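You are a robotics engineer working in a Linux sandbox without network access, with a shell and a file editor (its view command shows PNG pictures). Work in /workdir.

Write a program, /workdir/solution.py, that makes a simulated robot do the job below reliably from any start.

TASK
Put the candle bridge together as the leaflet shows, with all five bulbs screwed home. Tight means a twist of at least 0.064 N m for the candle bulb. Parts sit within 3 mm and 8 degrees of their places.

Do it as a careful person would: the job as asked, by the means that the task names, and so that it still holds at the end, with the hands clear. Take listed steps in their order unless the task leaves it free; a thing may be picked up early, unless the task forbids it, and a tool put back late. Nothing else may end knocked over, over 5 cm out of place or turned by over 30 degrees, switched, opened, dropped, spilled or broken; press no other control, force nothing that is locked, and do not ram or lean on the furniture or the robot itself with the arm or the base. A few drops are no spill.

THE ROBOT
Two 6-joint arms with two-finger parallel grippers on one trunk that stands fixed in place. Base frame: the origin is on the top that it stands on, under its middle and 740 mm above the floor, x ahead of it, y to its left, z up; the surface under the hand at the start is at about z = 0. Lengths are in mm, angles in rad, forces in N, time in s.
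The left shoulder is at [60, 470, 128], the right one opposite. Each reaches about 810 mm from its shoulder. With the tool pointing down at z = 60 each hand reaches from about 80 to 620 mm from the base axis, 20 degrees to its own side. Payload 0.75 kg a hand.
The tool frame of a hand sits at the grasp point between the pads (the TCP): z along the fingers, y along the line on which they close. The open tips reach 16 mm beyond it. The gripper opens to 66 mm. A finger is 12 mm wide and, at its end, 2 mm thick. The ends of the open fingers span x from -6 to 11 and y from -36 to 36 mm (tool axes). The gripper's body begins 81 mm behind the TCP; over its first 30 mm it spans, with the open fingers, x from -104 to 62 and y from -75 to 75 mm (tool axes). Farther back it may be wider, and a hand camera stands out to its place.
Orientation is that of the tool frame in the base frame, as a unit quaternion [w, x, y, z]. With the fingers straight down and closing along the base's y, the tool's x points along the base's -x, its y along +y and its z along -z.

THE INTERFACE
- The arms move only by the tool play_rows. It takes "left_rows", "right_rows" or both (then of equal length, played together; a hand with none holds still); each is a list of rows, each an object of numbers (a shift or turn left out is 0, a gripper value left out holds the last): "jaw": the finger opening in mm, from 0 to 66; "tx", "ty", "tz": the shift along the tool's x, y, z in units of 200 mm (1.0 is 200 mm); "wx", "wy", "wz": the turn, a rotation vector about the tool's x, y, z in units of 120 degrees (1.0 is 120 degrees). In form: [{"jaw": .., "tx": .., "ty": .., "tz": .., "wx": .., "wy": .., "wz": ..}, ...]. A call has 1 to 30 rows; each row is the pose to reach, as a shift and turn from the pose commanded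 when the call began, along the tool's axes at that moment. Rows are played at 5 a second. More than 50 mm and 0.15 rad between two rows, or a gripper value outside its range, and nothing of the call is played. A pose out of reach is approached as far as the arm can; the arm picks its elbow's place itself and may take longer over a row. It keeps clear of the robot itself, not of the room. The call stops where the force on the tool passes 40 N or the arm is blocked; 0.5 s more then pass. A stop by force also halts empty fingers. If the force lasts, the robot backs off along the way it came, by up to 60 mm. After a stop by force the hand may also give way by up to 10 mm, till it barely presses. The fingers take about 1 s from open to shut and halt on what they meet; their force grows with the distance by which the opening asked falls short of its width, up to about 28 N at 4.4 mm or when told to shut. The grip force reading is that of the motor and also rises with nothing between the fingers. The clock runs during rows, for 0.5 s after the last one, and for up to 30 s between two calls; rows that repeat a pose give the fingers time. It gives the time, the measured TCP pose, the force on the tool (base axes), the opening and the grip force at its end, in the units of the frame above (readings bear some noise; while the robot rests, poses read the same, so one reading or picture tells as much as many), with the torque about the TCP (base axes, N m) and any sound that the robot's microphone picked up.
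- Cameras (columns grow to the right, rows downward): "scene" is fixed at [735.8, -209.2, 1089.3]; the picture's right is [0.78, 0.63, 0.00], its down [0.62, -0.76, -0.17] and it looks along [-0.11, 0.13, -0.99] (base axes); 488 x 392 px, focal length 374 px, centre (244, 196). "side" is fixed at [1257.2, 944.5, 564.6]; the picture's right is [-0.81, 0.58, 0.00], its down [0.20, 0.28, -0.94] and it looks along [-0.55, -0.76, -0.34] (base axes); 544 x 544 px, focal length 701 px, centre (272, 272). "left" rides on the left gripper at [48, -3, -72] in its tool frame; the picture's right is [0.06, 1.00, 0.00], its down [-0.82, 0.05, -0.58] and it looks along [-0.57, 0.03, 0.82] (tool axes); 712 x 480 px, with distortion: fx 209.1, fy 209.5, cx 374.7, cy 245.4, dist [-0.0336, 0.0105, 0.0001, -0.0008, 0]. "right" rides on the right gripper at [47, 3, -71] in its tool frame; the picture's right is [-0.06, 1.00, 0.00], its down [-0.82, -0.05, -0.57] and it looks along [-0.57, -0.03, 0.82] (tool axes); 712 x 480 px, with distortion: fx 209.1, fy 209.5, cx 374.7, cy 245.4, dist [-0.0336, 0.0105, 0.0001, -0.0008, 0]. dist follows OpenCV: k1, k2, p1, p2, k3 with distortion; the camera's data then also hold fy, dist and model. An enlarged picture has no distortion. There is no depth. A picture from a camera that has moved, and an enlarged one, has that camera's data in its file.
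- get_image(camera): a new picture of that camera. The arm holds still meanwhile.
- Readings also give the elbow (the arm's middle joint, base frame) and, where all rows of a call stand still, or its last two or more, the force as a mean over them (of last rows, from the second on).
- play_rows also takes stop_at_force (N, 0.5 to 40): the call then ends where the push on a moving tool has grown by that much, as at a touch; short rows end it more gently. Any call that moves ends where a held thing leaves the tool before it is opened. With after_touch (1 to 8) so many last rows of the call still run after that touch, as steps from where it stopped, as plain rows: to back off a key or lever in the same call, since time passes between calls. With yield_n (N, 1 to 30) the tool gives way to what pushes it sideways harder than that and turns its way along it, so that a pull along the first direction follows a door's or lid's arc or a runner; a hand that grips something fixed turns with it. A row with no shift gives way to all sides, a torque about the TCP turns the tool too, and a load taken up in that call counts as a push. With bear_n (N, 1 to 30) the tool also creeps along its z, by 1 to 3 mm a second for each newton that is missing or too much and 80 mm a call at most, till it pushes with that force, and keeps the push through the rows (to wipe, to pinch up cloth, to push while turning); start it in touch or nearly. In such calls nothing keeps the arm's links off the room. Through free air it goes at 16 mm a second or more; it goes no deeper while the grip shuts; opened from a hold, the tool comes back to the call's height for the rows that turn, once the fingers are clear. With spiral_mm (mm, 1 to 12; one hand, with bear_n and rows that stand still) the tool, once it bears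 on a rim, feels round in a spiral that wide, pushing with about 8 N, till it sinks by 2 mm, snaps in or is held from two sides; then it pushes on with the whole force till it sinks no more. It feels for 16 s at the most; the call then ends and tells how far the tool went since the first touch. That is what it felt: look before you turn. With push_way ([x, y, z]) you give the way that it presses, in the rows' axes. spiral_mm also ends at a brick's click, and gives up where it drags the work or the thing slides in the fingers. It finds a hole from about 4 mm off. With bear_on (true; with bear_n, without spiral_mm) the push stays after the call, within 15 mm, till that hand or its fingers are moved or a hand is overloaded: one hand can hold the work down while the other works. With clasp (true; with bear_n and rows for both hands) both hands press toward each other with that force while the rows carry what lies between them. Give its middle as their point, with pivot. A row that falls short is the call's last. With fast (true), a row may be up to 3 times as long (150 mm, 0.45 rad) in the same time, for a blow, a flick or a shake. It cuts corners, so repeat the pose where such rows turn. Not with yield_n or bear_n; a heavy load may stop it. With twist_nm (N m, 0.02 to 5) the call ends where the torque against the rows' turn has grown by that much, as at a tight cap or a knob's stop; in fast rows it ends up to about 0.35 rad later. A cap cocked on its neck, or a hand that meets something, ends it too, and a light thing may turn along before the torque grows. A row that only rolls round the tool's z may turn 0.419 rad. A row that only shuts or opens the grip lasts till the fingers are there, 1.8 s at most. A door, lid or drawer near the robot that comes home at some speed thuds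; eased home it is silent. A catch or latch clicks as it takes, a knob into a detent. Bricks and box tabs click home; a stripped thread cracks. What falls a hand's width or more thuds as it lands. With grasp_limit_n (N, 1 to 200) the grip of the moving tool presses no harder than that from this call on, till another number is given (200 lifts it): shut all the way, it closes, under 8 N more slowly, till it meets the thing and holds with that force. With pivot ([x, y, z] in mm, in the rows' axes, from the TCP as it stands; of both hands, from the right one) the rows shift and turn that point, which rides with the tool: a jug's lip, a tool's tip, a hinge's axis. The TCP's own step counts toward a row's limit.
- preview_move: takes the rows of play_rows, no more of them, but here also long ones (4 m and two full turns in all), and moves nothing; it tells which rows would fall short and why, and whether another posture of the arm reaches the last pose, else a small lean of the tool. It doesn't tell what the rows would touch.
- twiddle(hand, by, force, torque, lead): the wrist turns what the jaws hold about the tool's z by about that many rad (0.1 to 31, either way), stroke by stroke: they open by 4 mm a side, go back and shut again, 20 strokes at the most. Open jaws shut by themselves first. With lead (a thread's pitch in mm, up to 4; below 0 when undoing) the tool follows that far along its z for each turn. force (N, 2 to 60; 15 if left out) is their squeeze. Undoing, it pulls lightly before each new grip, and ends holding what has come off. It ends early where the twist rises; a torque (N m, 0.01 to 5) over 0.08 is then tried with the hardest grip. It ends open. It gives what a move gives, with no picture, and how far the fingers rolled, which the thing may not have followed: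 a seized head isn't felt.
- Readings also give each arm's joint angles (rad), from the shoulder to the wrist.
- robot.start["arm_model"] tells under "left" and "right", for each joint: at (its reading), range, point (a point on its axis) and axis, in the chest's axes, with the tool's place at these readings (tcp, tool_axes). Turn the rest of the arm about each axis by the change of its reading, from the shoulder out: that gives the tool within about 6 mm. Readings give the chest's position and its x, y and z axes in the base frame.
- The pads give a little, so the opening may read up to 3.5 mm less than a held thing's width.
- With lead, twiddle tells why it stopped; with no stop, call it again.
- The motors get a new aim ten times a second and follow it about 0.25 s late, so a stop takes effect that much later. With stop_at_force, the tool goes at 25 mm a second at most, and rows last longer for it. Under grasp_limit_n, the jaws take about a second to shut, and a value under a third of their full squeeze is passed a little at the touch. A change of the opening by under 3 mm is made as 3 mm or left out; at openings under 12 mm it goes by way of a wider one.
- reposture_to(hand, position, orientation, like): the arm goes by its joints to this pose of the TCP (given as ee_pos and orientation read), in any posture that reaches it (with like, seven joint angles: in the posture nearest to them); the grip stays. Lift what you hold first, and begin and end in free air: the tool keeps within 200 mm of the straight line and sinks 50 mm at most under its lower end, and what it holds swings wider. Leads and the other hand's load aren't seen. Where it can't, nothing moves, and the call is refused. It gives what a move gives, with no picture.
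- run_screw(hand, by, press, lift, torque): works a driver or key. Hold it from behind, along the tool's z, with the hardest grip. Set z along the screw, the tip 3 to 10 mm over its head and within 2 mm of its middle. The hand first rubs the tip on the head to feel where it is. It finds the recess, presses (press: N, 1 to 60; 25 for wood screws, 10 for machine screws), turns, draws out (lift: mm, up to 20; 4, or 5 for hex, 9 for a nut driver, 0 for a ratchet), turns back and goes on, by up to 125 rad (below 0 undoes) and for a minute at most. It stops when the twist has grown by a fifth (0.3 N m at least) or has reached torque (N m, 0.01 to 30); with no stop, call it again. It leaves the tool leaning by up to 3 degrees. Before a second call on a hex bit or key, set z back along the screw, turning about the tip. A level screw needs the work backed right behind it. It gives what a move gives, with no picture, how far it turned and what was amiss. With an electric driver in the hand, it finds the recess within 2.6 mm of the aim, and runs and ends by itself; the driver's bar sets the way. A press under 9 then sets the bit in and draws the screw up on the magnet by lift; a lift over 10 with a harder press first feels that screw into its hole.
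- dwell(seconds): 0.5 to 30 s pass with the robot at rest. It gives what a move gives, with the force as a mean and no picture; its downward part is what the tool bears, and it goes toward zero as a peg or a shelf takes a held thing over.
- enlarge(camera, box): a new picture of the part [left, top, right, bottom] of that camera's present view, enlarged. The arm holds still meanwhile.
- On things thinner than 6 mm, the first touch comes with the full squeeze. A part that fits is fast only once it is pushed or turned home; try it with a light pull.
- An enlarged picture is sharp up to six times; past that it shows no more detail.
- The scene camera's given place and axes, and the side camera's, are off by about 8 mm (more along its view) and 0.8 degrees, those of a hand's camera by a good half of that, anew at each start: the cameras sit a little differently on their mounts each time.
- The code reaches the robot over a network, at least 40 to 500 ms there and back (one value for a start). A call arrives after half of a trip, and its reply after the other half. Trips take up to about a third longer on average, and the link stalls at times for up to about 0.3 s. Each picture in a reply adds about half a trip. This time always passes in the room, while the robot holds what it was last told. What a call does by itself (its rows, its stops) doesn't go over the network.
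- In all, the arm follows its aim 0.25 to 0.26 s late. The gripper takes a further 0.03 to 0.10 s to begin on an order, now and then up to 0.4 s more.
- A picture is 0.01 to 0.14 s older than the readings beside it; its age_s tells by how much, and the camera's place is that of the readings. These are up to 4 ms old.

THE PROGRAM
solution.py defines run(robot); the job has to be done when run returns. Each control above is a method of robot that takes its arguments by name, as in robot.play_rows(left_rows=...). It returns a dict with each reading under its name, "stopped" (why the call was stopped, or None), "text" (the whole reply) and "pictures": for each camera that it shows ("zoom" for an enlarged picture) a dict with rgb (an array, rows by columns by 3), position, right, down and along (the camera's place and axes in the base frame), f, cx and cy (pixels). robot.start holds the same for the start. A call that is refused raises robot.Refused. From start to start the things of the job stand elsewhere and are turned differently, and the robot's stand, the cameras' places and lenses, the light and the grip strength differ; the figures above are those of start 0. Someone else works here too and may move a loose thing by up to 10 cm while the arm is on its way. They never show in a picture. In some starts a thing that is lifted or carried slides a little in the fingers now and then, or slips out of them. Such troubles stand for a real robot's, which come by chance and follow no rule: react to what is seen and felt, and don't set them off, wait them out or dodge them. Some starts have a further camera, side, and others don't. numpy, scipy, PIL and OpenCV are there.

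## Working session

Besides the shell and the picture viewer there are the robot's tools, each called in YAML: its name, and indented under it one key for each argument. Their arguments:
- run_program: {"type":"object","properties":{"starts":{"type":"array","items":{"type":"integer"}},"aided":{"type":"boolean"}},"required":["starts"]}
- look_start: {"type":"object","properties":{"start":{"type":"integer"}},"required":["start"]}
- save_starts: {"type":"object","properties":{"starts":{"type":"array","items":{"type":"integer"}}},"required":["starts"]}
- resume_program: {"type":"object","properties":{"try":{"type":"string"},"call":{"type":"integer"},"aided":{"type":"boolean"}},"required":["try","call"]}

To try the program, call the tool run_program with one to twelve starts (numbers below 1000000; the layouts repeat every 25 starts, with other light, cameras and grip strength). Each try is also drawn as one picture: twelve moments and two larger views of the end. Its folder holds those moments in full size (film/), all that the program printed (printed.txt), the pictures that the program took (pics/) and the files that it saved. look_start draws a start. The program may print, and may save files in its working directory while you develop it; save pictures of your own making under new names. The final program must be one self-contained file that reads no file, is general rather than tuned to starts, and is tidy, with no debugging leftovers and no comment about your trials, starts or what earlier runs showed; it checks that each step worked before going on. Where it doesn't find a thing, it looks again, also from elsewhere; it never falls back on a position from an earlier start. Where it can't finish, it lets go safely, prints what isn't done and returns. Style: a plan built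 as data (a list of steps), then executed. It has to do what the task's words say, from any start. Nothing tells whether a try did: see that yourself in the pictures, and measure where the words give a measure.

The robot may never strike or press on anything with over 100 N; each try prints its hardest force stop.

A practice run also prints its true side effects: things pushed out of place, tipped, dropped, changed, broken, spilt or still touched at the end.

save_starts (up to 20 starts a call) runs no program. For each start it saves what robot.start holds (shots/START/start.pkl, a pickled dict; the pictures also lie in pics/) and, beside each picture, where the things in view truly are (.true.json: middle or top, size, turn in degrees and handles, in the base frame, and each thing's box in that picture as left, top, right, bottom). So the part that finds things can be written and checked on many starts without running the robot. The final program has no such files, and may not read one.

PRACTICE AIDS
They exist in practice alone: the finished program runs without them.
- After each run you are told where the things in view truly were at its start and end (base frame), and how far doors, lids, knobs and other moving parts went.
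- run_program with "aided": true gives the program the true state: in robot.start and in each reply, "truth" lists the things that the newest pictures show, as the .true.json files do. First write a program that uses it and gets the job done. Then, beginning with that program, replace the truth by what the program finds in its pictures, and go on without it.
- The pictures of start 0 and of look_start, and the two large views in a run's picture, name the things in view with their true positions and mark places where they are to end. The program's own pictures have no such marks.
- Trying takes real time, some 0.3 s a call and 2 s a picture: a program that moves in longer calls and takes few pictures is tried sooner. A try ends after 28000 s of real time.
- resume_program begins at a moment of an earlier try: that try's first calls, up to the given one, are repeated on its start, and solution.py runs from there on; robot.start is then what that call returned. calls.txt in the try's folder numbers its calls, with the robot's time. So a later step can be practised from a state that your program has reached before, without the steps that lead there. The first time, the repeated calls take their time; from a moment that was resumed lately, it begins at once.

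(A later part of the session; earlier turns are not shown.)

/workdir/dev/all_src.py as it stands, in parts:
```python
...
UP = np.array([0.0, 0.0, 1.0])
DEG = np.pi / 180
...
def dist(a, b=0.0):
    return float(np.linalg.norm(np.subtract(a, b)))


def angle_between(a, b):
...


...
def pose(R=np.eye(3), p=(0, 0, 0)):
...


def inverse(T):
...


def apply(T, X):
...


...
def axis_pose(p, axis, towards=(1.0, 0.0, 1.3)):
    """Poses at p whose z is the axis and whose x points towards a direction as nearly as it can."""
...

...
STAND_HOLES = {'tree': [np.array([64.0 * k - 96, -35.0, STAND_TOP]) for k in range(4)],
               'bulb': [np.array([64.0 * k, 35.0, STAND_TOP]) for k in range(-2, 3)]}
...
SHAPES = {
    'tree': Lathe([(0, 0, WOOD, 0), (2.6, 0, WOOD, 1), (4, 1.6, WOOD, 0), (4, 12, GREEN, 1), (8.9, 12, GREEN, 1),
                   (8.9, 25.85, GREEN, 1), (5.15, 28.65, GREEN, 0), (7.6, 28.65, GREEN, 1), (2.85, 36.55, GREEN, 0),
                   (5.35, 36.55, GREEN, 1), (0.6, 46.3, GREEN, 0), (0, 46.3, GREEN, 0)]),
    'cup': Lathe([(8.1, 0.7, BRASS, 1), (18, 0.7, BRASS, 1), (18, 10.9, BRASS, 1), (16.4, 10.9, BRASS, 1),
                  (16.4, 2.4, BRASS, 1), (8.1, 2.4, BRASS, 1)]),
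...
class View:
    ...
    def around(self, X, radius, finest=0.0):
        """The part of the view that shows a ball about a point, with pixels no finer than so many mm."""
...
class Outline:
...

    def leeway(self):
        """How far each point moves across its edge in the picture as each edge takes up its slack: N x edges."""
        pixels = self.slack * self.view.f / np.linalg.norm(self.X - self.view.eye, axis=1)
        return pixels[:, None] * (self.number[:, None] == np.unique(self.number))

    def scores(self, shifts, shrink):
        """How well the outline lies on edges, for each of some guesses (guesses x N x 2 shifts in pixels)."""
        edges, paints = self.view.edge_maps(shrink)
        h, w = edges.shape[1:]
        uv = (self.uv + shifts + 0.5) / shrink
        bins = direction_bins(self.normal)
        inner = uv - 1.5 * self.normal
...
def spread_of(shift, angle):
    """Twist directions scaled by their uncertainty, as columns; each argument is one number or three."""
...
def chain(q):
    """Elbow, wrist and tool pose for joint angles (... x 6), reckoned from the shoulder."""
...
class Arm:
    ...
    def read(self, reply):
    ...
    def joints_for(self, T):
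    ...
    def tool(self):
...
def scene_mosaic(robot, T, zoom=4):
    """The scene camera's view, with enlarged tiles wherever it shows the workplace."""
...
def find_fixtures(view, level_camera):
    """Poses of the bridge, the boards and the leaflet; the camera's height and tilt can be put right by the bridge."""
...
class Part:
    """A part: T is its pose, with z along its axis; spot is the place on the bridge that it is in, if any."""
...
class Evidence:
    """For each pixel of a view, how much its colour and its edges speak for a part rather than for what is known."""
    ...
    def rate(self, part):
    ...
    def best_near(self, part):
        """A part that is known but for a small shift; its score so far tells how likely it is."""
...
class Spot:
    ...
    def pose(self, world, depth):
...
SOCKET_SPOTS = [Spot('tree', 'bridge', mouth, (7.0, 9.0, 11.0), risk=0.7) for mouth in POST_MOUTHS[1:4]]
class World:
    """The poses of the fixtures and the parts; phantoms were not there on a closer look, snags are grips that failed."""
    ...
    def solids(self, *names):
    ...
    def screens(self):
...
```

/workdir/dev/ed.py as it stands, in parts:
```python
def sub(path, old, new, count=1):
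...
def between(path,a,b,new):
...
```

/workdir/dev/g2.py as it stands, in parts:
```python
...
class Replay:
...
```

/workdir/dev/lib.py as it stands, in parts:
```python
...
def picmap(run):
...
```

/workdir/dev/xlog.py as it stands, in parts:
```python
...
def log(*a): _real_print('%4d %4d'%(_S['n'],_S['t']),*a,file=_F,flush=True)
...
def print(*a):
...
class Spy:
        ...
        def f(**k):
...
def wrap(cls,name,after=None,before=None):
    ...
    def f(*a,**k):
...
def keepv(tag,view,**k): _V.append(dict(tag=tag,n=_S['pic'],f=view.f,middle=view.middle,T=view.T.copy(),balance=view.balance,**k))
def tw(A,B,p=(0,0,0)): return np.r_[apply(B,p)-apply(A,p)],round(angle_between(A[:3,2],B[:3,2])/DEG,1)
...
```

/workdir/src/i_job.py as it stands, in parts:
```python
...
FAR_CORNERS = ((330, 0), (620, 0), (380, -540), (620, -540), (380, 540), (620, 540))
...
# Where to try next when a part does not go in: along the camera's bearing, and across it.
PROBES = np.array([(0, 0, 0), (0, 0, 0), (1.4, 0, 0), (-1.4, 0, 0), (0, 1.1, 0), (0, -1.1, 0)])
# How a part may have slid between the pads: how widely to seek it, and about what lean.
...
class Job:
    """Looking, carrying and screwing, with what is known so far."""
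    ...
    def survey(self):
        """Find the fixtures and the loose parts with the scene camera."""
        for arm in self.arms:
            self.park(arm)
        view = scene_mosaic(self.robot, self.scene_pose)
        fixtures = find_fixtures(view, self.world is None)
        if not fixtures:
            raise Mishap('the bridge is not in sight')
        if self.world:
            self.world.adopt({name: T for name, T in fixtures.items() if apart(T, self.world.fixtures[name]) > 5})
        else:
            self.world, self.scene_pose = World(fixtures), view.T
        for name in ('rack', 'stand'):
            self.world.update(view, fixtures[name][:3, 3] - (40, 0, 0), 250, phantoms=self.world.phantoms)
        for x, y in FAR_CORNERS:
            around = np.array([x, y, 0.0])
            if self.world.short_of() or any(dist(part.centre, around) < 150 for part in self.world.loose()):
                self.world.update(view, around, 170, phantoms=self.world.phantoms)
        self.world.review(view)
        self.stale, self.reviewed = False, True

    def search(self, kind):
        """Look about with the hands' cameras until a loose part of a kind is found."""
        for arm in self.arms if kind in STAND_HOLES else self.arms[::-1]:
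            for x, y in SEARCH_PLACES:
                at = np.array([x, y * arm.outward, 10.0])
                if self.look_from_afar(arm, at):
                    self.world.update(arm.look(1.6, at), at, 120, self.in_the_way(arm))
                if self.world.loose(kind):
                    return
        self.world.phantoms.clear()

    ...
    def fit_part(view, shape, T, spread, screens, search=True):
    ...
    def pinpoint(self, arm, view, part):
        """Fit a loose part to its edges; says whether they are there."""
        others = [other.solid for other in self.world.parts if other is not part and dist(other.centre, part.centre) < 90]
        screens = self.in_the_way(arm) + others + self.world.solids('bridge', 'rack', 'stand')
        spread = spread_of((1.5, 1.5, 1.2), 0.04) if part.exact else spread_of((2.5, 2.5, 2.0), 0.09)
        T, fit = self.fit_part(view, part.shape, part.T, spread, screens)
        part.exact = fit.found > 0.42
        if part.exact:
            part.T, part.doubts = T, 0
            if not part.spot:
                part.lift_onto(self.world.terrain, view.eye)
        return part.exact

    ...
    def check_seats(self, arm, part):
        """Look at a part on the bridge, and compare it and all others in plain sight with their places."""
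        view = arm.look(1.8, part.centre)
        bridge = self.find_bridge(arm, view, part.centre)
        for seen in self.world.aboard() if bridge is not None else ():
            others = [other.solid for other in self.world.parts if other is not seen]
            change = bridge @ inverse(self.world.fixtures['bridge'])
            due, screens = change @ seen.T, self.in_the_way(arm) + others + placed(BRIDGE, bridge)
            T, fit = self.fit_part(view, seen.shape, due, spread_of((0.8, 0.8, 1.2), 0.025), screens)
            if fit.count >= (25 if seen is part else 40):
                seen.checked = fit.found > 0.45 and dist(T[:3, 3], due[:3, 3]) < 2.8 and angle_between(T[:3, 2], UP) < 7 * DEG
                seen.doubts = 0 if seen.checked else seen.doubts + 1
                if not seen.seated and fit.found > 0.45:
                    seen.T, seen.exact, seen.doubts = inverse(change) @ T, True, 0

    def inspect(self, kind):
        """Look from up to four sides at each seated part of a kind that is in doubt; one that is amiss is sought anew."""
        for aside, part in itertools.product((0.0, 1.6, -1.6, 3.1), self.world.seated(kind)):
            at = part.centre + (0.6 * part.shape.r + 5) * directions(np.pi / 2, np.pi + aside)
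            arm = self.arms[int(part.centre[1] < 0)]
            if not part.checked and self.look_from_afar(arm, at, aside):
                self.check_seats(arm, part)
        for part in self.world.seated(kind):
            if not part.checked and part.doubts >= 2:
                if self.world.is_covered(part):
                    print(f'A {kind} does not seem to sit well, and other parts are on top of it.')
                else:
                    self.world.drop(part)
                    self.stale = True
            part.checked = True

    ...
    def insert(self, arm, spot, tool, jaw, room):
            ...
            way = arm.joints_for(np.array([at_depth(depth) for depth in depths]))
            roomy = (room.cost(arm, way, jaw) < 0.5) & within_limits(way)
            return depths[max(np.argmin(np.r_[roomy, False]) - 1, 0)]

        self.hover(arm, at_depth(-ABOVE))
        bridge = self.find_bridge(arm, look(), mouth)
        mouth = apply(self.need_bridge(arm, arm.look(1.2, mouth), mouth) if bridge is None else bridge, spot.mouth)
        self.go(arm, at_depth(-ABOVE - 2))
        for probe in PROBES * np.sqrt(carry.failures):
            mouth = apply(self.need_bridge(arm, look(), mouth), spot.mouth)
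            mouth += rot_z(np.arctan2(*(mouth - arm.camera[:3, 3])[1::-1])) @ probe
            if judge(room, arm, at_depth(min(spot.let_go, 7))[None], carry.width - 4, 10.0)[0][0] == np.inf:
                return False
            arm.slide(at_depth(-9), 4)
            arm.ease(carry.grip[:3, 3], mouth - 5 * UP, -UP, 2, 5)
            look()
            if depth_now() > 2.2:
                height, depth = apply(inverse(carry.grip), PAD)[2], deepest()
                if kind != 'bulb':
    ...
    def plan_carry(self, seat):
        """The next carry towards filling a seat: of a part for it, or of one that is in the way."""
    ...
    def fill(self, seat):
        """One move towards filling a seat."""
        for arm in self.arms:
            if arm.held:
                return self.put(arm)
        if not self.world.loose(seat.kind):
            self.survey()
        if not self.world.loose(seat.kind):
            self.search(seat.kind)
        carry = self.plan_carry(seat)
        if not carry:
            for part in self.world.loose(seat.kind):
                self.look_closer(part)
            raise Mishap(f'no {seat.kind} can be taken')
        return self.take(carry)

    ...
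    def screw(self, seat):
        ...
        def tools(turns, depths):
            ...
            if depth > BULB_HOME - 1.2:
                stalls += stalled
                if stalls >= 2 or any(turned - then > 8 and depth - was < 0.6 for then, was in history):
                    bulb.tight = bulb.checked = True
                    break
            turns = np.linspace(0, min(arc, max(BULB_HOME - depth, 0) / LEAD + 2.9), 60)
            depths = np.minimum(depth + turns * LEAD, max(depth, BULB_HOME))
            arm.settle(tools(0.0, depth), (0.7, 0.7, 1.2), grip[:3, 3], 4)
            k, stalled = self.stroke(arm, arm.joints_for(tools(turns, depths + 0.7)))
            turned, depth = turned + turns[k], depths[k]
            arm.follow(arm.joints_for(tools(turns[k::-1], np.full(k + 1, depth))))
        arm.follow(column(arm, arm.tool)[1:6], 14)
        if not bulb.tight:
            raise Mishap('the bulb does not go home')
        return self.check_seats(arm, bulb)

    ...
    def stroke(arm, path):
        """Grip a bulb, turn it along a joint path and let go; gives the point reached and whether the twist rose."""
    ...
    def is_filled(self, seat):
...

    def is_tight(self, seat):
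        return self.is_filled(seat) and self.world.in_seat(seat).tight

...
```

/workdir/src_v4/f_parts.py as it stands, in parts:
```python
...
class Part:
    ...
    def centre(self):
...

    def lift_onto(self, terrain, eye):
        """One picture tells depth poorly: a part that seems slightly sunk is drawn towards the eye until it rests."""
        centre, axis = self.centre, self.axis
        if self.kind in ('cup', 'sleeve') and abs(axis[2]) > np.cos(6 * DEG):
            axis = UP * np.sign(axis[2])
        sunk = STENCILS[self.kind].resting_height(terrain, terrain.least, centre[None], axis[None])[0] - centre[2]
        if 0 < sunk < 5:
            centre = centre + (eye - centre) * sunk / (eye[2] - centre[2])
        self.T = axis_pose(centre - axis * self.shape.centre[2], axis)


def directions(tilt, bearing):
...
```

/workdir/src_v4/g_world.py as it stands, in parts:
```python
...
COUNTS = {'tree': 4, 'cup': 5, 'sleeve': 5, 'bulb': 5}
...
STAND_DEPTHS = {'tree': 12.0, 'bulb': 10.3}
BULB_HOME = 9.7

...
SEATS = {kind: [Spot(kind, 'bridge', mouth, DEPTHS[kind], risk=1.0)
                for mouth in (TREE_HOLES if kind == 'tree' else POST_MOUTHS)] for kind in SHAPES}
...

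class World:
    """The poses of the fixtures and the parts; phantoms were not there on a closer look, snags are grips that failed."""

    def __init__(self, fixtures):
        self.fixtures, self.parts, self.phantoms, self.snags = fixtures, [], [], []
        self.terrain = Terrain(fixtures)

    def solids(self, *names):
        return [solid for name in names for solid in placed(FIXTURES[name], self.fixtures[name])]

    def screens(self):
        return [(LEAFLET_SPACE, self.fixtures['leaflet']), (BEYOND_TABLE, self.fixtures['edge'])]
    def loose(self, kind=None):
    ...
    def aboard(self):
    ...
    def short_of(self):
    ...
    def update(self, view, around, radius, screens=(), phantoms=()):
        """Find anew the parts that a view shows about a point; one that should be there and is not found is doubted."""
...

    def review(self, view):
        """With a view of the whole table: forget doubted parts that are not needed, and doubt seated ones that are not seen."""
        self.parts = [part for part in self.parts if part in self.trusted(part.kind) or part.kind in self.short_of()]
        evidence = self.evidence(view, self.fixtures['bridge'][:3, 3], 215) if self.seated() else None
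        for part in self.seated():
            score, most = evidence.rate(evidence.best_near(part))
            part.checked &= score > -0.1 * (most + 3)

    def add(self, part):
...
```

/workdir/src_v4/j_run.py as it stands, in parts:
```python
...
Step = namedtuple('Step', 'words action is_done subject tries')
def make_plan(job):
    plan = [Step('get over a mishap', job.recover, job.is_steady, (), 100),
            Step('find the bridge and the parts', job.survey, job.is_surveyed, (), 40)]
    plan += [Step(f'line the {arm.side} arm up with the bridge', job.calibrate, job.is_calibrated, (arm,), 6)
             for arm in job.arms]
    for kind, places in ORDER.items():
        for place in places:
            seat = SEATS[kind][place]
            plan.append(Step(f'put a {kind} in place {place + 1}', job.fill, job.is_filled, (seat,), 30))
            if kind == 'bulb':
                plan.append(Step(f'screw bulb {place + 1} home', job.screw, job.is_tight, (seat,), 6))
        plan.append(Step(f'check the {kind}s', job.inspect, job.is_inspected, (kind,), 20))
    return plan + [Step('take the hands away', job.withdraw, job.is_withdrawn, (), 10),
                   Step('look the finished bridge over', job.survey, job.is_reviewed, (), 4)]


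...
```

```bash
cd /workdir/src; grep -n "def spread_of" -A8 *.py; grep -n "def fit_edges" -A75 c_vision.py; grep -n "def nudged" -A10 a_geom.py; (cd ../dev; timeout 500 python3 g2.py 032 2>&1 | cut -c1-150 | tail -45)
```

```text
c_vision.py:233:def spread_of(shift, angle):
c_vision.py-234-    """Twist directions scaled by their uncertainty, as columns; each argument is one number or three."""
c_vision.py-235-    scale = np.r_[np.broadcast_to(shift, 3), np.broadcast_to(angle, 3)]
c_vision.py-236-    return np.diag(scale)[:, scale > 0]
c_vision.py-237-
c_vision.py-238-
c_vision.py-239-def search_edges(outline, about, spread, finest=1):
c_vision.py-240-    """The best twist within the spread, by a coarse-to-fine random search."""
c_vision.py-241-    rng = np.random.default_rng(0)
264:def fit_edges(view, solids, about, spread, screens=(), search=True, blur=1.0, coarse=2):
265-    """Fit solids, as one rigid body, to a view; spread holds the uncertain twists as columns."""
266-    twist, n = np.zeros(6), spread.shape[1]
267-    nothing = Fit(twist, about, spread @ spread.T)
268-    if search:
269-        outline = Outline(view, solids, screens, 10.0)
270-        if len(outline.X) < 8:
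271-            return nothing
272-        twist = search_edges(outline, about, spread, coarse)
273-    z = np.linalg.lstsq(spread, twist, rcond=None)[0]
274-    for reach, widths in ((7, (3.0, 2.0, 1.5)), (4, (1.4, 1.0, 0.8, 0.8))):
275-        outline = Outline(view, [(shape, nudged(T, spread @ z, about)) for shape, T in solids], screens, 7.0)
276-        if len(outline.X) < 8:
277-            return nothing
278-        rigid = np.einsum('ni,nik->nk', outline.normal, outline.motion(about + (spread @ z)[:3])) @ spread
279-        J, (offsets, worth) = np.c_[rigid, outline.leeway()], outline.edges_near(reach, blur)
280-        step = np.zeros(J.shape[1])
281-        for width in np.array(widths) * max(1.0, blur):
282-            share = worth * np.exp(-0.5 * ((offsets - (J @ step)[:, None]) / width) ** 2)
283-            total = share.sum(1)
284-            aim = (share * offsets).sum(1) / (total + 1e-9)
285-            found = total / (total + 0.12)
286-            information = J.T @ (J * found[:, None]) / width ** 2 + np.eye(len(step))
287-            step = np.linalg.solve(information, J.T @ (found * aim) / width ** 2 - np.r_[z, 0 * step[n:]])
288-        z = z + step[:n]
289-    least = np.linalg.eigvals(np.linalg.solve(rigid.T @ rigid / width ** 2 + np.eye(n), information[:n, :n])).real.min()
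290-    return Fit(spread @ z, about, spread @ np.linalg.inv(information)[:n, :n] @ spread.T, len(found), found.mean(), least)
76:def nudged(T, twist, about=None):
77-    """T shifted by twist[:3] and turned by twist[3:] about a point (its own origin if none)."""
78-    about = T[:3, 3] if about is None else about
79-    R = turn(twist[3:])
80-    return pose(R @ T[:3, :3], about + R @ (T[:3, 3] - about) + twist[:3])
81-
82-
83-def twist_between(A, B):
84-    turned = turn_vector(B[..., :3, :3] @ np.swapaxes(A[..., :3, :3], -1, -2))
85-    return np.concatenate([B[..., :3, 3] - A[..., :3, 3], turned], -1)
86-
start101 3 -0.50 -0.51 -0.51 -0.51 | -0.52 -0.55 -0.52 -0.53 -0.52 | -0.47 -0.47 -0.47 -0.46 -0.45 | -0.39 -0.39 -0.38 -0.38 -0.41 |
start101 101 -0.49 -0.52 -0.50 -0.51 | -0.52 -0.55 -0.52 -0.55 -0.52 | -0.46 -0.47 -0.33 -0.46 -0.44 | -0.40 -0.40 -0.35 -0.38 -0.40 |
start101 121 -0.50 -0.52 -0.50 -0.50 | -0.54 -0.55 -0.52 -0.52 -0.52 | -0.45 -0.46 -0.32 -0.46 -0.46 | -0.40 -0.40 -0.36 -0.38 -0.41 |
start101 392  0.41  0.41  0.36 -0.51 | -0.52 -0.55 -0.52 -0.53 -0.52 | -0.46 -0.44 -0.31 -0.45 -0.44 | -0.40 -0.41 -0.35 -0.38 -0.40 |
start101 455  0.41  0.42  0.41 -0.50 | -0.54 -0.55 -0.53 -0.51 -0.52 | -0.47 -0.45 -0.33 -0.45 -0.46 | -0.40 -0.40 -0.35 -0.38 -0.39 |
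start101 518  0.41  0.40  0.37 -0.50 | -0.52 -0.54 -0.53 -0.51 -0.52 | -0.45 -0.45 -0.30 -0.45 -0.46 | -0.40 -0.39 -0.33 -0.39 -0.40 |
start101 540  0.41  0.44  0.39 -0.51 | -0.52 -0.55 -0.51 -0.54 -0.51 | -0.46 -0.45 -0.31 -0.44 -0.45 | -0.40 -0.40 -0.35 -0.37 -0.40 |
start101 557  0.41  0.40  0.40 -0.50 | -0.53 -0.54 -0.51 -0.54 -0.52 | -0.47 -0.44 -0.31 -0.45 -0.46 | -0.40 -0.40 -0.34 -0.38 -0.40 |
start101 620  0.39  0.40  0.36 -0.51 | -0.52 -0.55 -0.51 -0.54 -0.50 | -0.46 -0.44 -0.30 -0.46 -0.47 | -0.39 -0.40 -0.34 -0.38 -0.41 |
start101 642  0.40  0.40  0.39 -0.50 | -0.52 -0.55 -0.53 -0.54 -0.53 | -0.46 -0.45 -0.31 -0.46 -0.45 | -0.41 -0.39 -0.36 -0.38 -0.39 |
start101 659  0.42  0.41  0.37 -0.51 | -0.54 -0.55 -0.52 -0.54 -0.52 | -0.47 -0.44 -0.30 -0.46 -0.46 | -0.39 -0.39 -0.35 -0.38 -0.40 |
start103 3 -0.44 -0.51 -0.51 -0.47 | -0.52 -0.53 -0.52 -0.53 -0.44 | -0.45 -0.47 -0.44 -0.45 -0.41 | -0.38 -0.39 -0.36 -0.39 -0.40 |
start103 1401  0.44  0.42  0.43  0.46 |  0.26  0.26  0.25  0.16  0.15 |  0.04  0.10  0.09  0.16  0.14 |  0.32  0.31  0.31  0.37  0.38 |
start112 3 -0.45 -0.51 -0.52 -0.50 | -0.51 -0.52 -0.53 -0.54 -0.52 | -0.46 -0.46 -0.46 -0.48 -0.41 | -0.36 -0.36 -0.37 -0.37 -0.15 |
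start112 1443  0.48  0.47  0.48  0.50 |  0.24  0.30  0.27  0.24  0.17 |  0.08  0.09  0.07  0.08  0.11 |  0.32  0.22  0.30  0.28  0.32 |
start113 3 -0.46 -0.51 -0.51 -0.50 | -0.52 -0.55 -0.54 -0.51 -0.52 | -0.44 -0.46 -0.47 -0.47 -0.44 | -0.35 -0.36 -0.37 -0.35 -0.37 |
start113 534  0.45  0.46  0.45  0.49 | -0.52  0.31  0.32  0.34  0.41 | -0.43 -0.41 -0.39 -0.39 -0.41 | -0.34 -0.38 -0.35 -0.34 -0.36 |
start113 1450  0.47  0.49  0.46  0.46 |  0.21  0.24  0.25  0.27  0.24 |  0.05  0.05  0.07  0.05  0.12 |  0.29  0.27  0.28  0.30  0.27 |
start114 3 -0.49 -0.51 -0.53 -0.52 | -0.52 -0.53 -0.52 -0.53 -0.54 | -0.45 -0.48 -0.45 -0.45 -0.45 | -0.42 -0.44 -0.39 -0.39 -0.35 |
start114 1496  0.39  0.35  0.36  0.51 |  0.17  0.20  0.23  0.26  0.32 |  0.09  0.14  0.10  0.13  0.11 |  0.51  0.38  0.39  0.37  0.37 |
start115 3 -0.50 -0.51 -0.51 -0.49 | -0.51 -0.54 -0.54 -0.52 -0.53 | -0.46 -0.45 -0.46 -0.46 -0.47 | -0.41 -0.40 -0.40 -0.40 -0.39 |
start115 1357  0.41  0.41  0.45  0.47 |  0.08  0.15  0.13  0.20  0.20 |  0.05  0.04 -0.03 -0.05  0.00 |  0.46  0.47  0.36  0.43  0.43 |
start116 3 -0.46 -0.50 -0.50 -0.47 | -0.51 -0.51 -0.54 -0.55 -0.54 | -0.43 -0.47 -0.47 -0.46 -0.48 | -0.37 -0.36 -0.38 -0.38 -0.36 |
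start117 3 -0.49 -0.50 -0.49 -0.49 | -0.50 -0.51 -0.53 -0.53 -0.53 | -0.43 -0.44 -0.44 -0.45 -0.45 | -0.39 -0.38 -0.41 -0.37 -0.39 |
start117 1382 -0.49  0.43  0.40  0.49 |  0.12  0.24  0.21  0.20  0.18 |  0.07  0.07  0.09  0.08  0.02 |  0.39  0.46  0.29  0.37  0.33 |
start117 1407 -0.48  0.45  0.39  0.47 |  0.17  0.25  0.19  0.20  0.19 |  0.07  0.07  0.06  0.07  0.05 |  0.38  0.42  0.31  0.35  0.37 |
start117 1502  0.38  0.40  0.39  0.48 |  0.09  0.16  0.18  0.19  0.15 |  0.04  0.08  0.08  0.10  0.02 |  0.38  0.45  0.37  0.40  0.36 |
start118 3 -0.45 -0.51 -0.51 -0.49 | -0.52 -0.52 -0.50 -0.51 -0.51 | -0.47 -0.46 -0.43 -0.45 -0.44 | -0.38 -0.40 -0.42 -0.41 -0.42 |
start118 1406  0.50  0.44  0.37  0.44 |  0.26  0.16  0.20  0.17  0.05 |  0.04  0.11  0.18  0.12  0.10 |  0.24  0.30  0.37  0.42  0.47 |
start119 3 -0.48 -0.52 -0.52 -0.52 | -0.53 -0.55 -0.54 -0.55 -0.54 | -0.46 -0.47 -0.46 -0.44 -0.45 | -0.37 -0.37 -0.37 -0.38 -0.40 |
start119 1392  0.43  0.43  0.44  0.47 |  0.19  0.16  0.21  0.22  0.21 |  0.01  0.06  0.05  0.11  0.10 |  0.30  0.38  0.32  0.32  0.36 |
start121 3 -0.48 -0.50 -0.51 -0.50 | -0.51 -0.51 -0.52 -0.53 -0.51 | -0.42 -0.45 -0.46 -0.45 -0.44 | -0.37 -0.36 -0.37 -0.38 -0.38 |
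start121 1112  0.30  0.43  0.47  0.43 |  0.29  0.17  0.26  0.20  0.19 |  0.27  0.26  0.24  0.23  0.35 | -0.18 -0.20 -0.20 -0.20 -0.17 |
start123 3 -0.44 -0.51 -0.52 -0.49 | -0.54 -0.55 -0.53 -0.52 -0.54 | -0.46 -0.45 -0.45 -0.46 -0.44 | -0.37 -0.37 -0.35 -0.37 -0.39 |
start123 1408  0.44  0.46  0.41  0.46 |  0.22  0.27  0.23  0.24  0.16 |  0.08  0.13  0.11  0.15  0.15 |  0.22  0.26  0.29  0.32  0.29 |
```

```bash
cd /workdir/dev; cat > g3.py <<'E'
from lib import *
from g2 import Replay
import glob
for run in sys.argv[1:]:
    d='../runs/'+run;P=picmap(run);ns=[int(l.split()[0]) for l in open(d+'/calls.txt') if 'get_image' in l];T=None
    for n in ns:
        view=scene_mosaic(Replay(P,n),T);fx=find_fixtures(view,T is None);T=view.T;w=World(fx)
        ev=Evidence(view.around(fx['bridge'][:3,3],260,0.8),w.terrain,w.solids('bridge','rack','stand'),w.screens())
        o=[]
        for s in SOCKET_SPOTS:
            p=ev.best_near(Part('tree',s.pose(w,s.at_rest)));sc,most=ev.rate(p);o.append('%5.2f'%(sc/(most+3)))
        print(run[4:],n,' '.join(o),flush=True)
E
python3 g3.py 032_start101 032_start113 032_start121; W=170 ./L 032_start101 60 125 | grep -v check_seats | head -60
```

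```text
start101 3 -0.47 -0.45 -0.45
start101 101 -0.47 -0.14 -0.44
start101 121 -0.46 -0.14 -0.45
start101 392 -0.46 -0.17 -0.45
start101 455 -0.45 -0.14 -0.44
start101 518 -0.46 -0.16 -0.45
start101 540 -0.45 -0.16 -0.44
start101 557 -0.46 -0.16 -0.44
start101 620 -0.45 -0.15 -0.45
start101 642 -0.46 -0.14 -0.44
start101 659 -0.45 -0.17 -0.45
start113 3 -0.44 -0.43 -0.42
start113 534 -0.42 -0.43 -0.44
start113 1450 -0.32 -0.29 -0.32
start121 3 -0.44 -0.45 -0.46
start121 1112 -0.39 -0.28 -0.34
 62 133 ease 15.1/0.5/2/1 9.8/0.3/2/0 4.9/0.2/2/0 0.7/0.4/1/1 -0.4/0.6/2/0 -1.3/0.7/0/2 miss [-0.6 -0.4 -1.3] F [-1.1, 2.2, -0.3]
 63 134 grip 0 16.8 Tq [0.01, 0.07, 0.01] F [2.0, 0.6, 0.6]
 65 136 check_grip tree n122 f0.70 l0.64 [-0.9 -1.8 -0.7] 1.1
 65 136 INSERT tree bridge[-20 0] h19/35 jaw31 q [-0.9 0.5 1.1 0. 0.9 0. ]
 67 141 check_grip tree n92 f0.74 l0.69 [ 0.1 -0.2 -0.2] 0.2
 67 141 bridge n618 f0.79 l0.73 [ 0.3 -0.3 -0.7] [-0.1 -0.1 0. ]
 69 144 check_grip tree n92 f0.73 l0.69 [ 0.2 -0.3 -0.2] 0.1
 69 144 bridge n768 f0.79 l0.70 [ 0.3 -0.4 -0.1] [-0. 0. -0.]
 84 163 ease 15.6/0.6/2/6 13.7/1.0/1/5 10.0/0.9/2/6 8.6/0.8/1/7 5.5/0.8/1/7 5.4/0.7/2/6 5.1/0.7/4/6 4.2/1.6/1/5 3.1/1.2/4/3 2.9/1.0/4/2 1.2/0.9/1/3 0.7/0.7/0/1 -0.2/0.7/1
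 85 163 check_grip tree n81 f0.71 l0.65 [-0.1 -0.1 0. ] 5.2
 93 173 ease 4.8/0.4/6/2 2.6/0.6/5/4 1.0/0.7/7/6 1.0/0.3/7/6 1.2/0.5/7/8 1.2/1.0/8/7 1.0/1.3/11/4 1.2/1.4/6/6 miss [ 1.1 -0.9 1.2] F [-4.1, 4.6, 6.0]
 93 173 let go, foot off rest [ 0.9 -0.4 0.1] F [-4.1, 4.6, 6.0]
 93 173 before opening Tq [0.2, 0.15, 0.03] F [-4.1, 4.6, 6.0]
 94 174 grip 32 31.6 Tq [0.07, 0.11, 0.05] F [0.3, -1.3, 1.3]
 96 176 bridge n711 f0.79 l0.72 [ 0. -0.6 -0.3] [-0.1 -0. -0.1]
 96 176 seats False []
 96 176 TAKE right tree [447.2 -25.7 169.3] tilt3 h20/55 jaw31 > bridge[ 31 -42] 2.8 cpu13
 99 190 bridge n488 f0.76 l0.57 [-0.1 -0.5 1. ] [-0.1 -0.3 0.1]
 99 190 pinpoint tree n72 f0.39 l0.18 [ 1.8 -0.2 -1.6] 4.1 [449.9 -26.6 167.6] tilt0
 99 190 update []
 99 190 PRINT Trouble while trying to put a tree in place 2: a tree is not where it was
 117 197 SURVEY {'bridge': ([467.0, -27.0], -2.1), 'rack': ([525.0, -346.0], 0.5), 'stand': ([518.0, 315.0], 0.9), 'leaflet': ([302.0, 6.0], 3.8), 'edge': ([738.0, 0.0], 
 117 197 TAKE right tree [375.7 -28.8 23.2] tilt10 h20/35 jaw31 > bridge[ 31 -42] 3.7 cpu17
 119 216 update []
 119 216 pinpoint tree n70 f0.20 l0.08 [ 9.5 -3. 1.9] 5.6 [385.2 -31.8 25.1] tilt5
 119 216 PRINT Trouble while trying to put a tree in place 2: a tree is not where it was
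```

```bash
cd /workdir/src; cat > /tmp/e1.py <<'E'
exec(open('/workdir/dev/ed.py').read())
sub('i_job.py',"PROBES = np.array([(0, 0, 0), (0, 0, 0), (1.4, 0, 0), (-1.4, 0, 0), (0, 1.1, 0), (0, -1.1, 0)])",
"PROBES = ((0, 0), (0, 0), (-1.7, 0), (1.7, 0), (-3.2, 0), (3.2, 0), (0, 1.3), (0, -1.3))")
sub('i_job.py',"for probe in PROBES * np.sqrt(carry.failures):","for along, across in PROBES:")
sub('i_job.py',"[1::-1])) @ probe","[1::-1])) @ (along, across, 0)")
sub('i_job.py',"""        for x, y in FAR_CORNERS:
""","""        if self.world.short_of():
            self.world.find_aboard(view)
        for x, y in FAR_CORNERS:
""")
sub('i_job.py',"""        spread = spread_of((1.5, 1.5, 1.2), 0.04) if part.exact else spread_of((2.5, 2.5, 2.0), 0.09)
        T, fit = self.fit_part(view, part.shape, part.T, spread, screens)
""","""        T, fit = self.fit_part(view, part.shape, part.T, part.leeway(), screens)
""")
between('i_job.py',"            T, fit = self.fit_part(view, seen.shape, due, spread_of((0.8","    def inspect(","""            T, fit = self.fit_part(view, seen.shape, due, seen.leeway(), screens)
            if fit.count < (25 if seen is part else 40) or angle_between(view.eye - seen.centre, UP) < 15 * DEG:
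                continue
            if seen.seated:
                home = fit.found > 0.45 and dist(T[:3, 3], due[:3, 3]) < 2.8 and angle_between(T[:3, 2], UP) < 7 * DEG
                seen.doubts = max(seen.doubts - 1, 0) if home else min(seen.doubts + 1, 3)
                seen.checked = not seen.doubts
            elif fit.found > 0.45:
                seen.T, seen.exact = inverse(change) @ T, True

""")
between('i_job.py',"        if not self.world.loose(seat.kind):\n            self.survey()","        carry = self.plan_carry(seat)\n        if not carry:","")
between('i_job.py',"    def search(self, kind):","        for arm in self.arms if kind in STAND_HOLES",'''    def look_for(self, seat):
        """Find a loose part for a seat: with the scene camera, or else with the hands' cameras."""
        if not self.reviewed:
            self.survey()
        if not self.is_at_hand(seat):
            self.search(seat.kind)

    def search(self, kind):
        """Look about with the hands' cameras until a loose part of a kind is found."""
''')
sub('i_job.py',"    def is_tight(self, seat):","""    def is_at_hand(self, seat):
        return self.is_filled(seat) or any(arm.held for arm in self.arms) or bool(self.world and self.world.loose(seat.kind))

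    def is_tight(self, seat):""")
sub('i_job.py',"            k, stalled = self.stroke(arm, arm.joints_for(tools(turns, depths + 0.7)))",
"""            press = 0.7 if depth > BULB_ENGAGED else 3.0
            k, stalled = self.stroke(arm, arm.joints_for(tools(turns, depths + press)))""")
sub('g_world.py',"BULB_HOME = 9.7","BULB_ENGAGED, BULB_HOME = 5.5, 9.7")
sub('j_run.py',"""            plan.append(Step(f'put a {kind} in place""","""            plan.append(Step(f'find a {kind} for place {place + 1}', job.look_for, job.is_at_hand, (seat,), 6))
            plan.append(Step(f'put a {kind} in place""")
sub('j_run.py',"job.is_tight, (seat,), 6)","job.is_tight, (seat,), 12)")
sub('f_parts.py',"    def lift_onto(self, terrain, eye):",'''    def leeway(self):
        """The twists about its middle, as columns, by which it may be off; in a wide socket it can lean."""
        if self.seated:
            return spread_of((0.8, 0.8, 1.2), 0.025)
        if not self.spot:
            return spread_of((1.5, 1.5, 1.2), 0.04) if self.exact else spread_of((2.5, 2.5, 2.0), 0.09)
        spread = spread_of(1.2, 0.12)
        spread[:3] += np.cross(spread[3:].T, self.axis * (self.shape.centre[2] - 6)).T
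        return spread

    def lift_onto(self, terrain, eye):''')
sub('g_world.py',"    def review(self, view):",'''    def find_aboard(self, view):
        """Find again, in the holes and on the posts of the bridge, parts of the kinds that are short."""
        evidence = self.evidence(view, self.fixtures['bridge'][:3, 3], 215)
        for spot in itertools.chain(SOCKET_SPOTS, *SEATS.values()):
            if spot.kind in self.short_of() and all(part.spot is not spot for part in self.parts):
                T, seated = spot.pose(self, spot.at_rest), spot not in SOCKET_SPOTS
                leans = [T] if seated else [axis_pose(T[:3, 3], directions(*slant)) for slant in SOCKET_LEANS]
                part = max((evidence.best_near(Part(spot.kind, lean)) for lean in leans), key=lambda part: part.score)
                if part.score > 0.1 * (evidence.rate(part)[1] + 3):
                    part.T, part.spot, part.seated, part.checked = T if seated else part.T, spot, seated, seated
                    self.add(part)

    def review(self, view):''')
sub('g_world.py',"\n\n\nclass World:","\nSOCKET_LEANS = [(0, 0)] + [(tilt * DEG, bearing * DEG) for tilt in (7, 14) for bearing in range(0, 360, 30)]\n\n\nclass World:")
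E
python3 /tmp/e1.py; cd ../dev; python3 - <<'E'
exec(open('/workdir/dev/ed.py').read())
between('xlog.py',"def _fp(out,job","wrap(Job,'take'","""_fp0=Job.fit_part
def _fp(view,shape,T,spread,screens,search=True):
    out=_fp0(view,shape,T,spread,screens,search);kind=[k for k in SHAPES if SHAPES[k] is shape][0];T2,f=out;who=sys._getframe(1).f_code.co_name
    if who=='check_grip': _S.setdefault('cg',[]).append('n%d/%.2f'%(f.count,f.found));_S['cgv']=view;return out
    log('    %s %s n%d f%.2f l%.2f'%(who,kind,f.count,f.found,f.least),*tw(T,T2,shape.centre),*((apply(T2,shape.centre),'tilt%d'%(angle_between(T2[:3,2],UP)/DEG)) if who=='pinpoint' else ()));keepv(who,view,kind=kind,pose=T2,prior=T)
    return out
Job.fit_part=staticmethod(_fp)
def _cg(out,job,arm,view,screens=()):
    c=arm.held;T,T2=arm.tool@_S['g0'],arm.tool@c.grip
    log('    check_grip',c.part.kind,out,' '.join(_S['cg']),*tw(T,T2,c.part.shape.centre));keepv('check_grip',view,kind=c.part.kind,pose=T2,prior=T,tool=arm.tool,opening=arm.opening)
wrap(Job,'check_grip',_cg,lambda job,arm,*a:_S.update(cg=[],g0=arm.held.grip))
wrap(World,'find_aboard',lambda out,w,view:log('  aboard',len(w.aboard())))
""")
E
python3 build.py; cat > g3.py <<'E'
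from lib import *
from g2 import Replay
import glob,time
for run in sys.argv[1:]:
    d='../runs/'+run;P=picmap(run);ns=[int(l.split()[0]) for l in open(d+'/calls.txt') if 'get_image' in l];T=None
    for n in ns[:4]:
        view=scene_mosaic(Replay(P,n),T);fx=find_fixtures(view,T is None);T=view.T;w=World(fx)
        t=time.time();w.find_aboard(view)
        print(run[4:],n,'%.1fs'%(time.time()-t),[(p.kind,int(p.spot.mouth[1]),p.seated,int(angle_between(p.axis,UP)/DEG),round(float(p.score),1)) for p in w.parts if not p.seated],[len(w.seated(k)) for k in COUNTS],flush=True)
E
python3 g3.py 032_start101 032_start113 032_start121; cat lib.py | head -30
```

```text
2476 lines
start101 3 0.5s [] [0, 0, 0, 0]
start101 101 0.5s [('tree', 0, False, 14, 3.9)] [0, 0, 0, 0]
start101 121 0.5s [('tree', 0, False, 14, 3.7)] [0, 0, 0, 0]
start101 392 0.5s [] [3, 0, 0, 0]
start113 3 0.6s [] [0, 0, 0, 0]
start113 534 0.7s [] [4, 4, 0, 0]
start113 1450 0.8s [] [4, 5, 1, 5]
start121 3 0.8s [] [0, 0, 0, 0]
start121 1112 0.6s [] [4, 5, 5, 0]
import glob,os,pickle,json,sys,time
os.environ['OPENBLAS_NUM_THREADS']='1'
exec(compile(''.join(open(f).read() for f in sorted(glob.glob('/workdir/src/*.py'))),'/workdir/dev/all_src.py','exec'))
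open('/workdir/dev/all_src.py','w').write(''.join(open(f).read() for f in sorted(glob.glob('/workdir/src/*.py'))))
np.set_printoptions(precision=2,suppress=True,linewidth=170)
from PIL import Image
def loadpic(f):
    j=json.load(open(f[:-4]+'.json'));j['rgb']=np.array(Image.open(f).convert('RGB'));return j
def draw(view,groups,scale=1,screens=(),text='',spacing=5):
    im=cv2.resize(np.clip(view.rgb,0,255).astype(np.uint8),None,fx=scale,fy=scale,interpolation=cv2.INTER_CUBIC if scale>=1 else cv2.INTER_AREA)
    for solids,col in groups:
        o=Outline(view,solids,screens,spacing/scale)
        for u in o.uv: cv2.circle(im,tuple(np.round(((u+.5)*scale-.5)*16).astype(int)),14,col,-1,cv2.LINE_AA,4)
    cv2.putText(im,text,(4,14),0,.5,(0,0,0),3);cv2.putText(im,text,(4,14),0,.5,(0,255,255),1)
    return im
def sheet(ims,cols,out='/workdir/m.png'):
    H=max(i.shape[0] for i in ims);W=max(i.shape[1] for i in ims);m=np.zeros((H*((len(ims)+cols-1)//cols),W*cols,3),np.uint8)
    for k,i in enumerate(ims): m[k//cols*H:k//cols*H+i.shape[0],k%cols*W:k%cols*W+i.shape[1]]=i
    Image.fromarray(m).save(out)
def readpose(r,h):
    q=r[h+'_orientation'];return pose(Rotation.from_quat([q[1],q[2],q[3],q[0]]).as_matrix(),r[h+'_ee_pos'])

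def picmap(run):
    calls=[int(l.split()[0]) for l in open('/workdir/runs/%s/calls.txt'%run) if l.strip() and l.split()[-1] in('enlarge','get_image')]
    files=sorted((f for f in glob.glob('/workdir/runs/%s/pics/*.png'%run) if not os.path.basename(f).startswith('000_')),key=lambda f:int(os.path.basename(f).split('_')[0]))
    return dict(zip(calls[-len(files):] if len(calls)>len(files) else calls,files))
```

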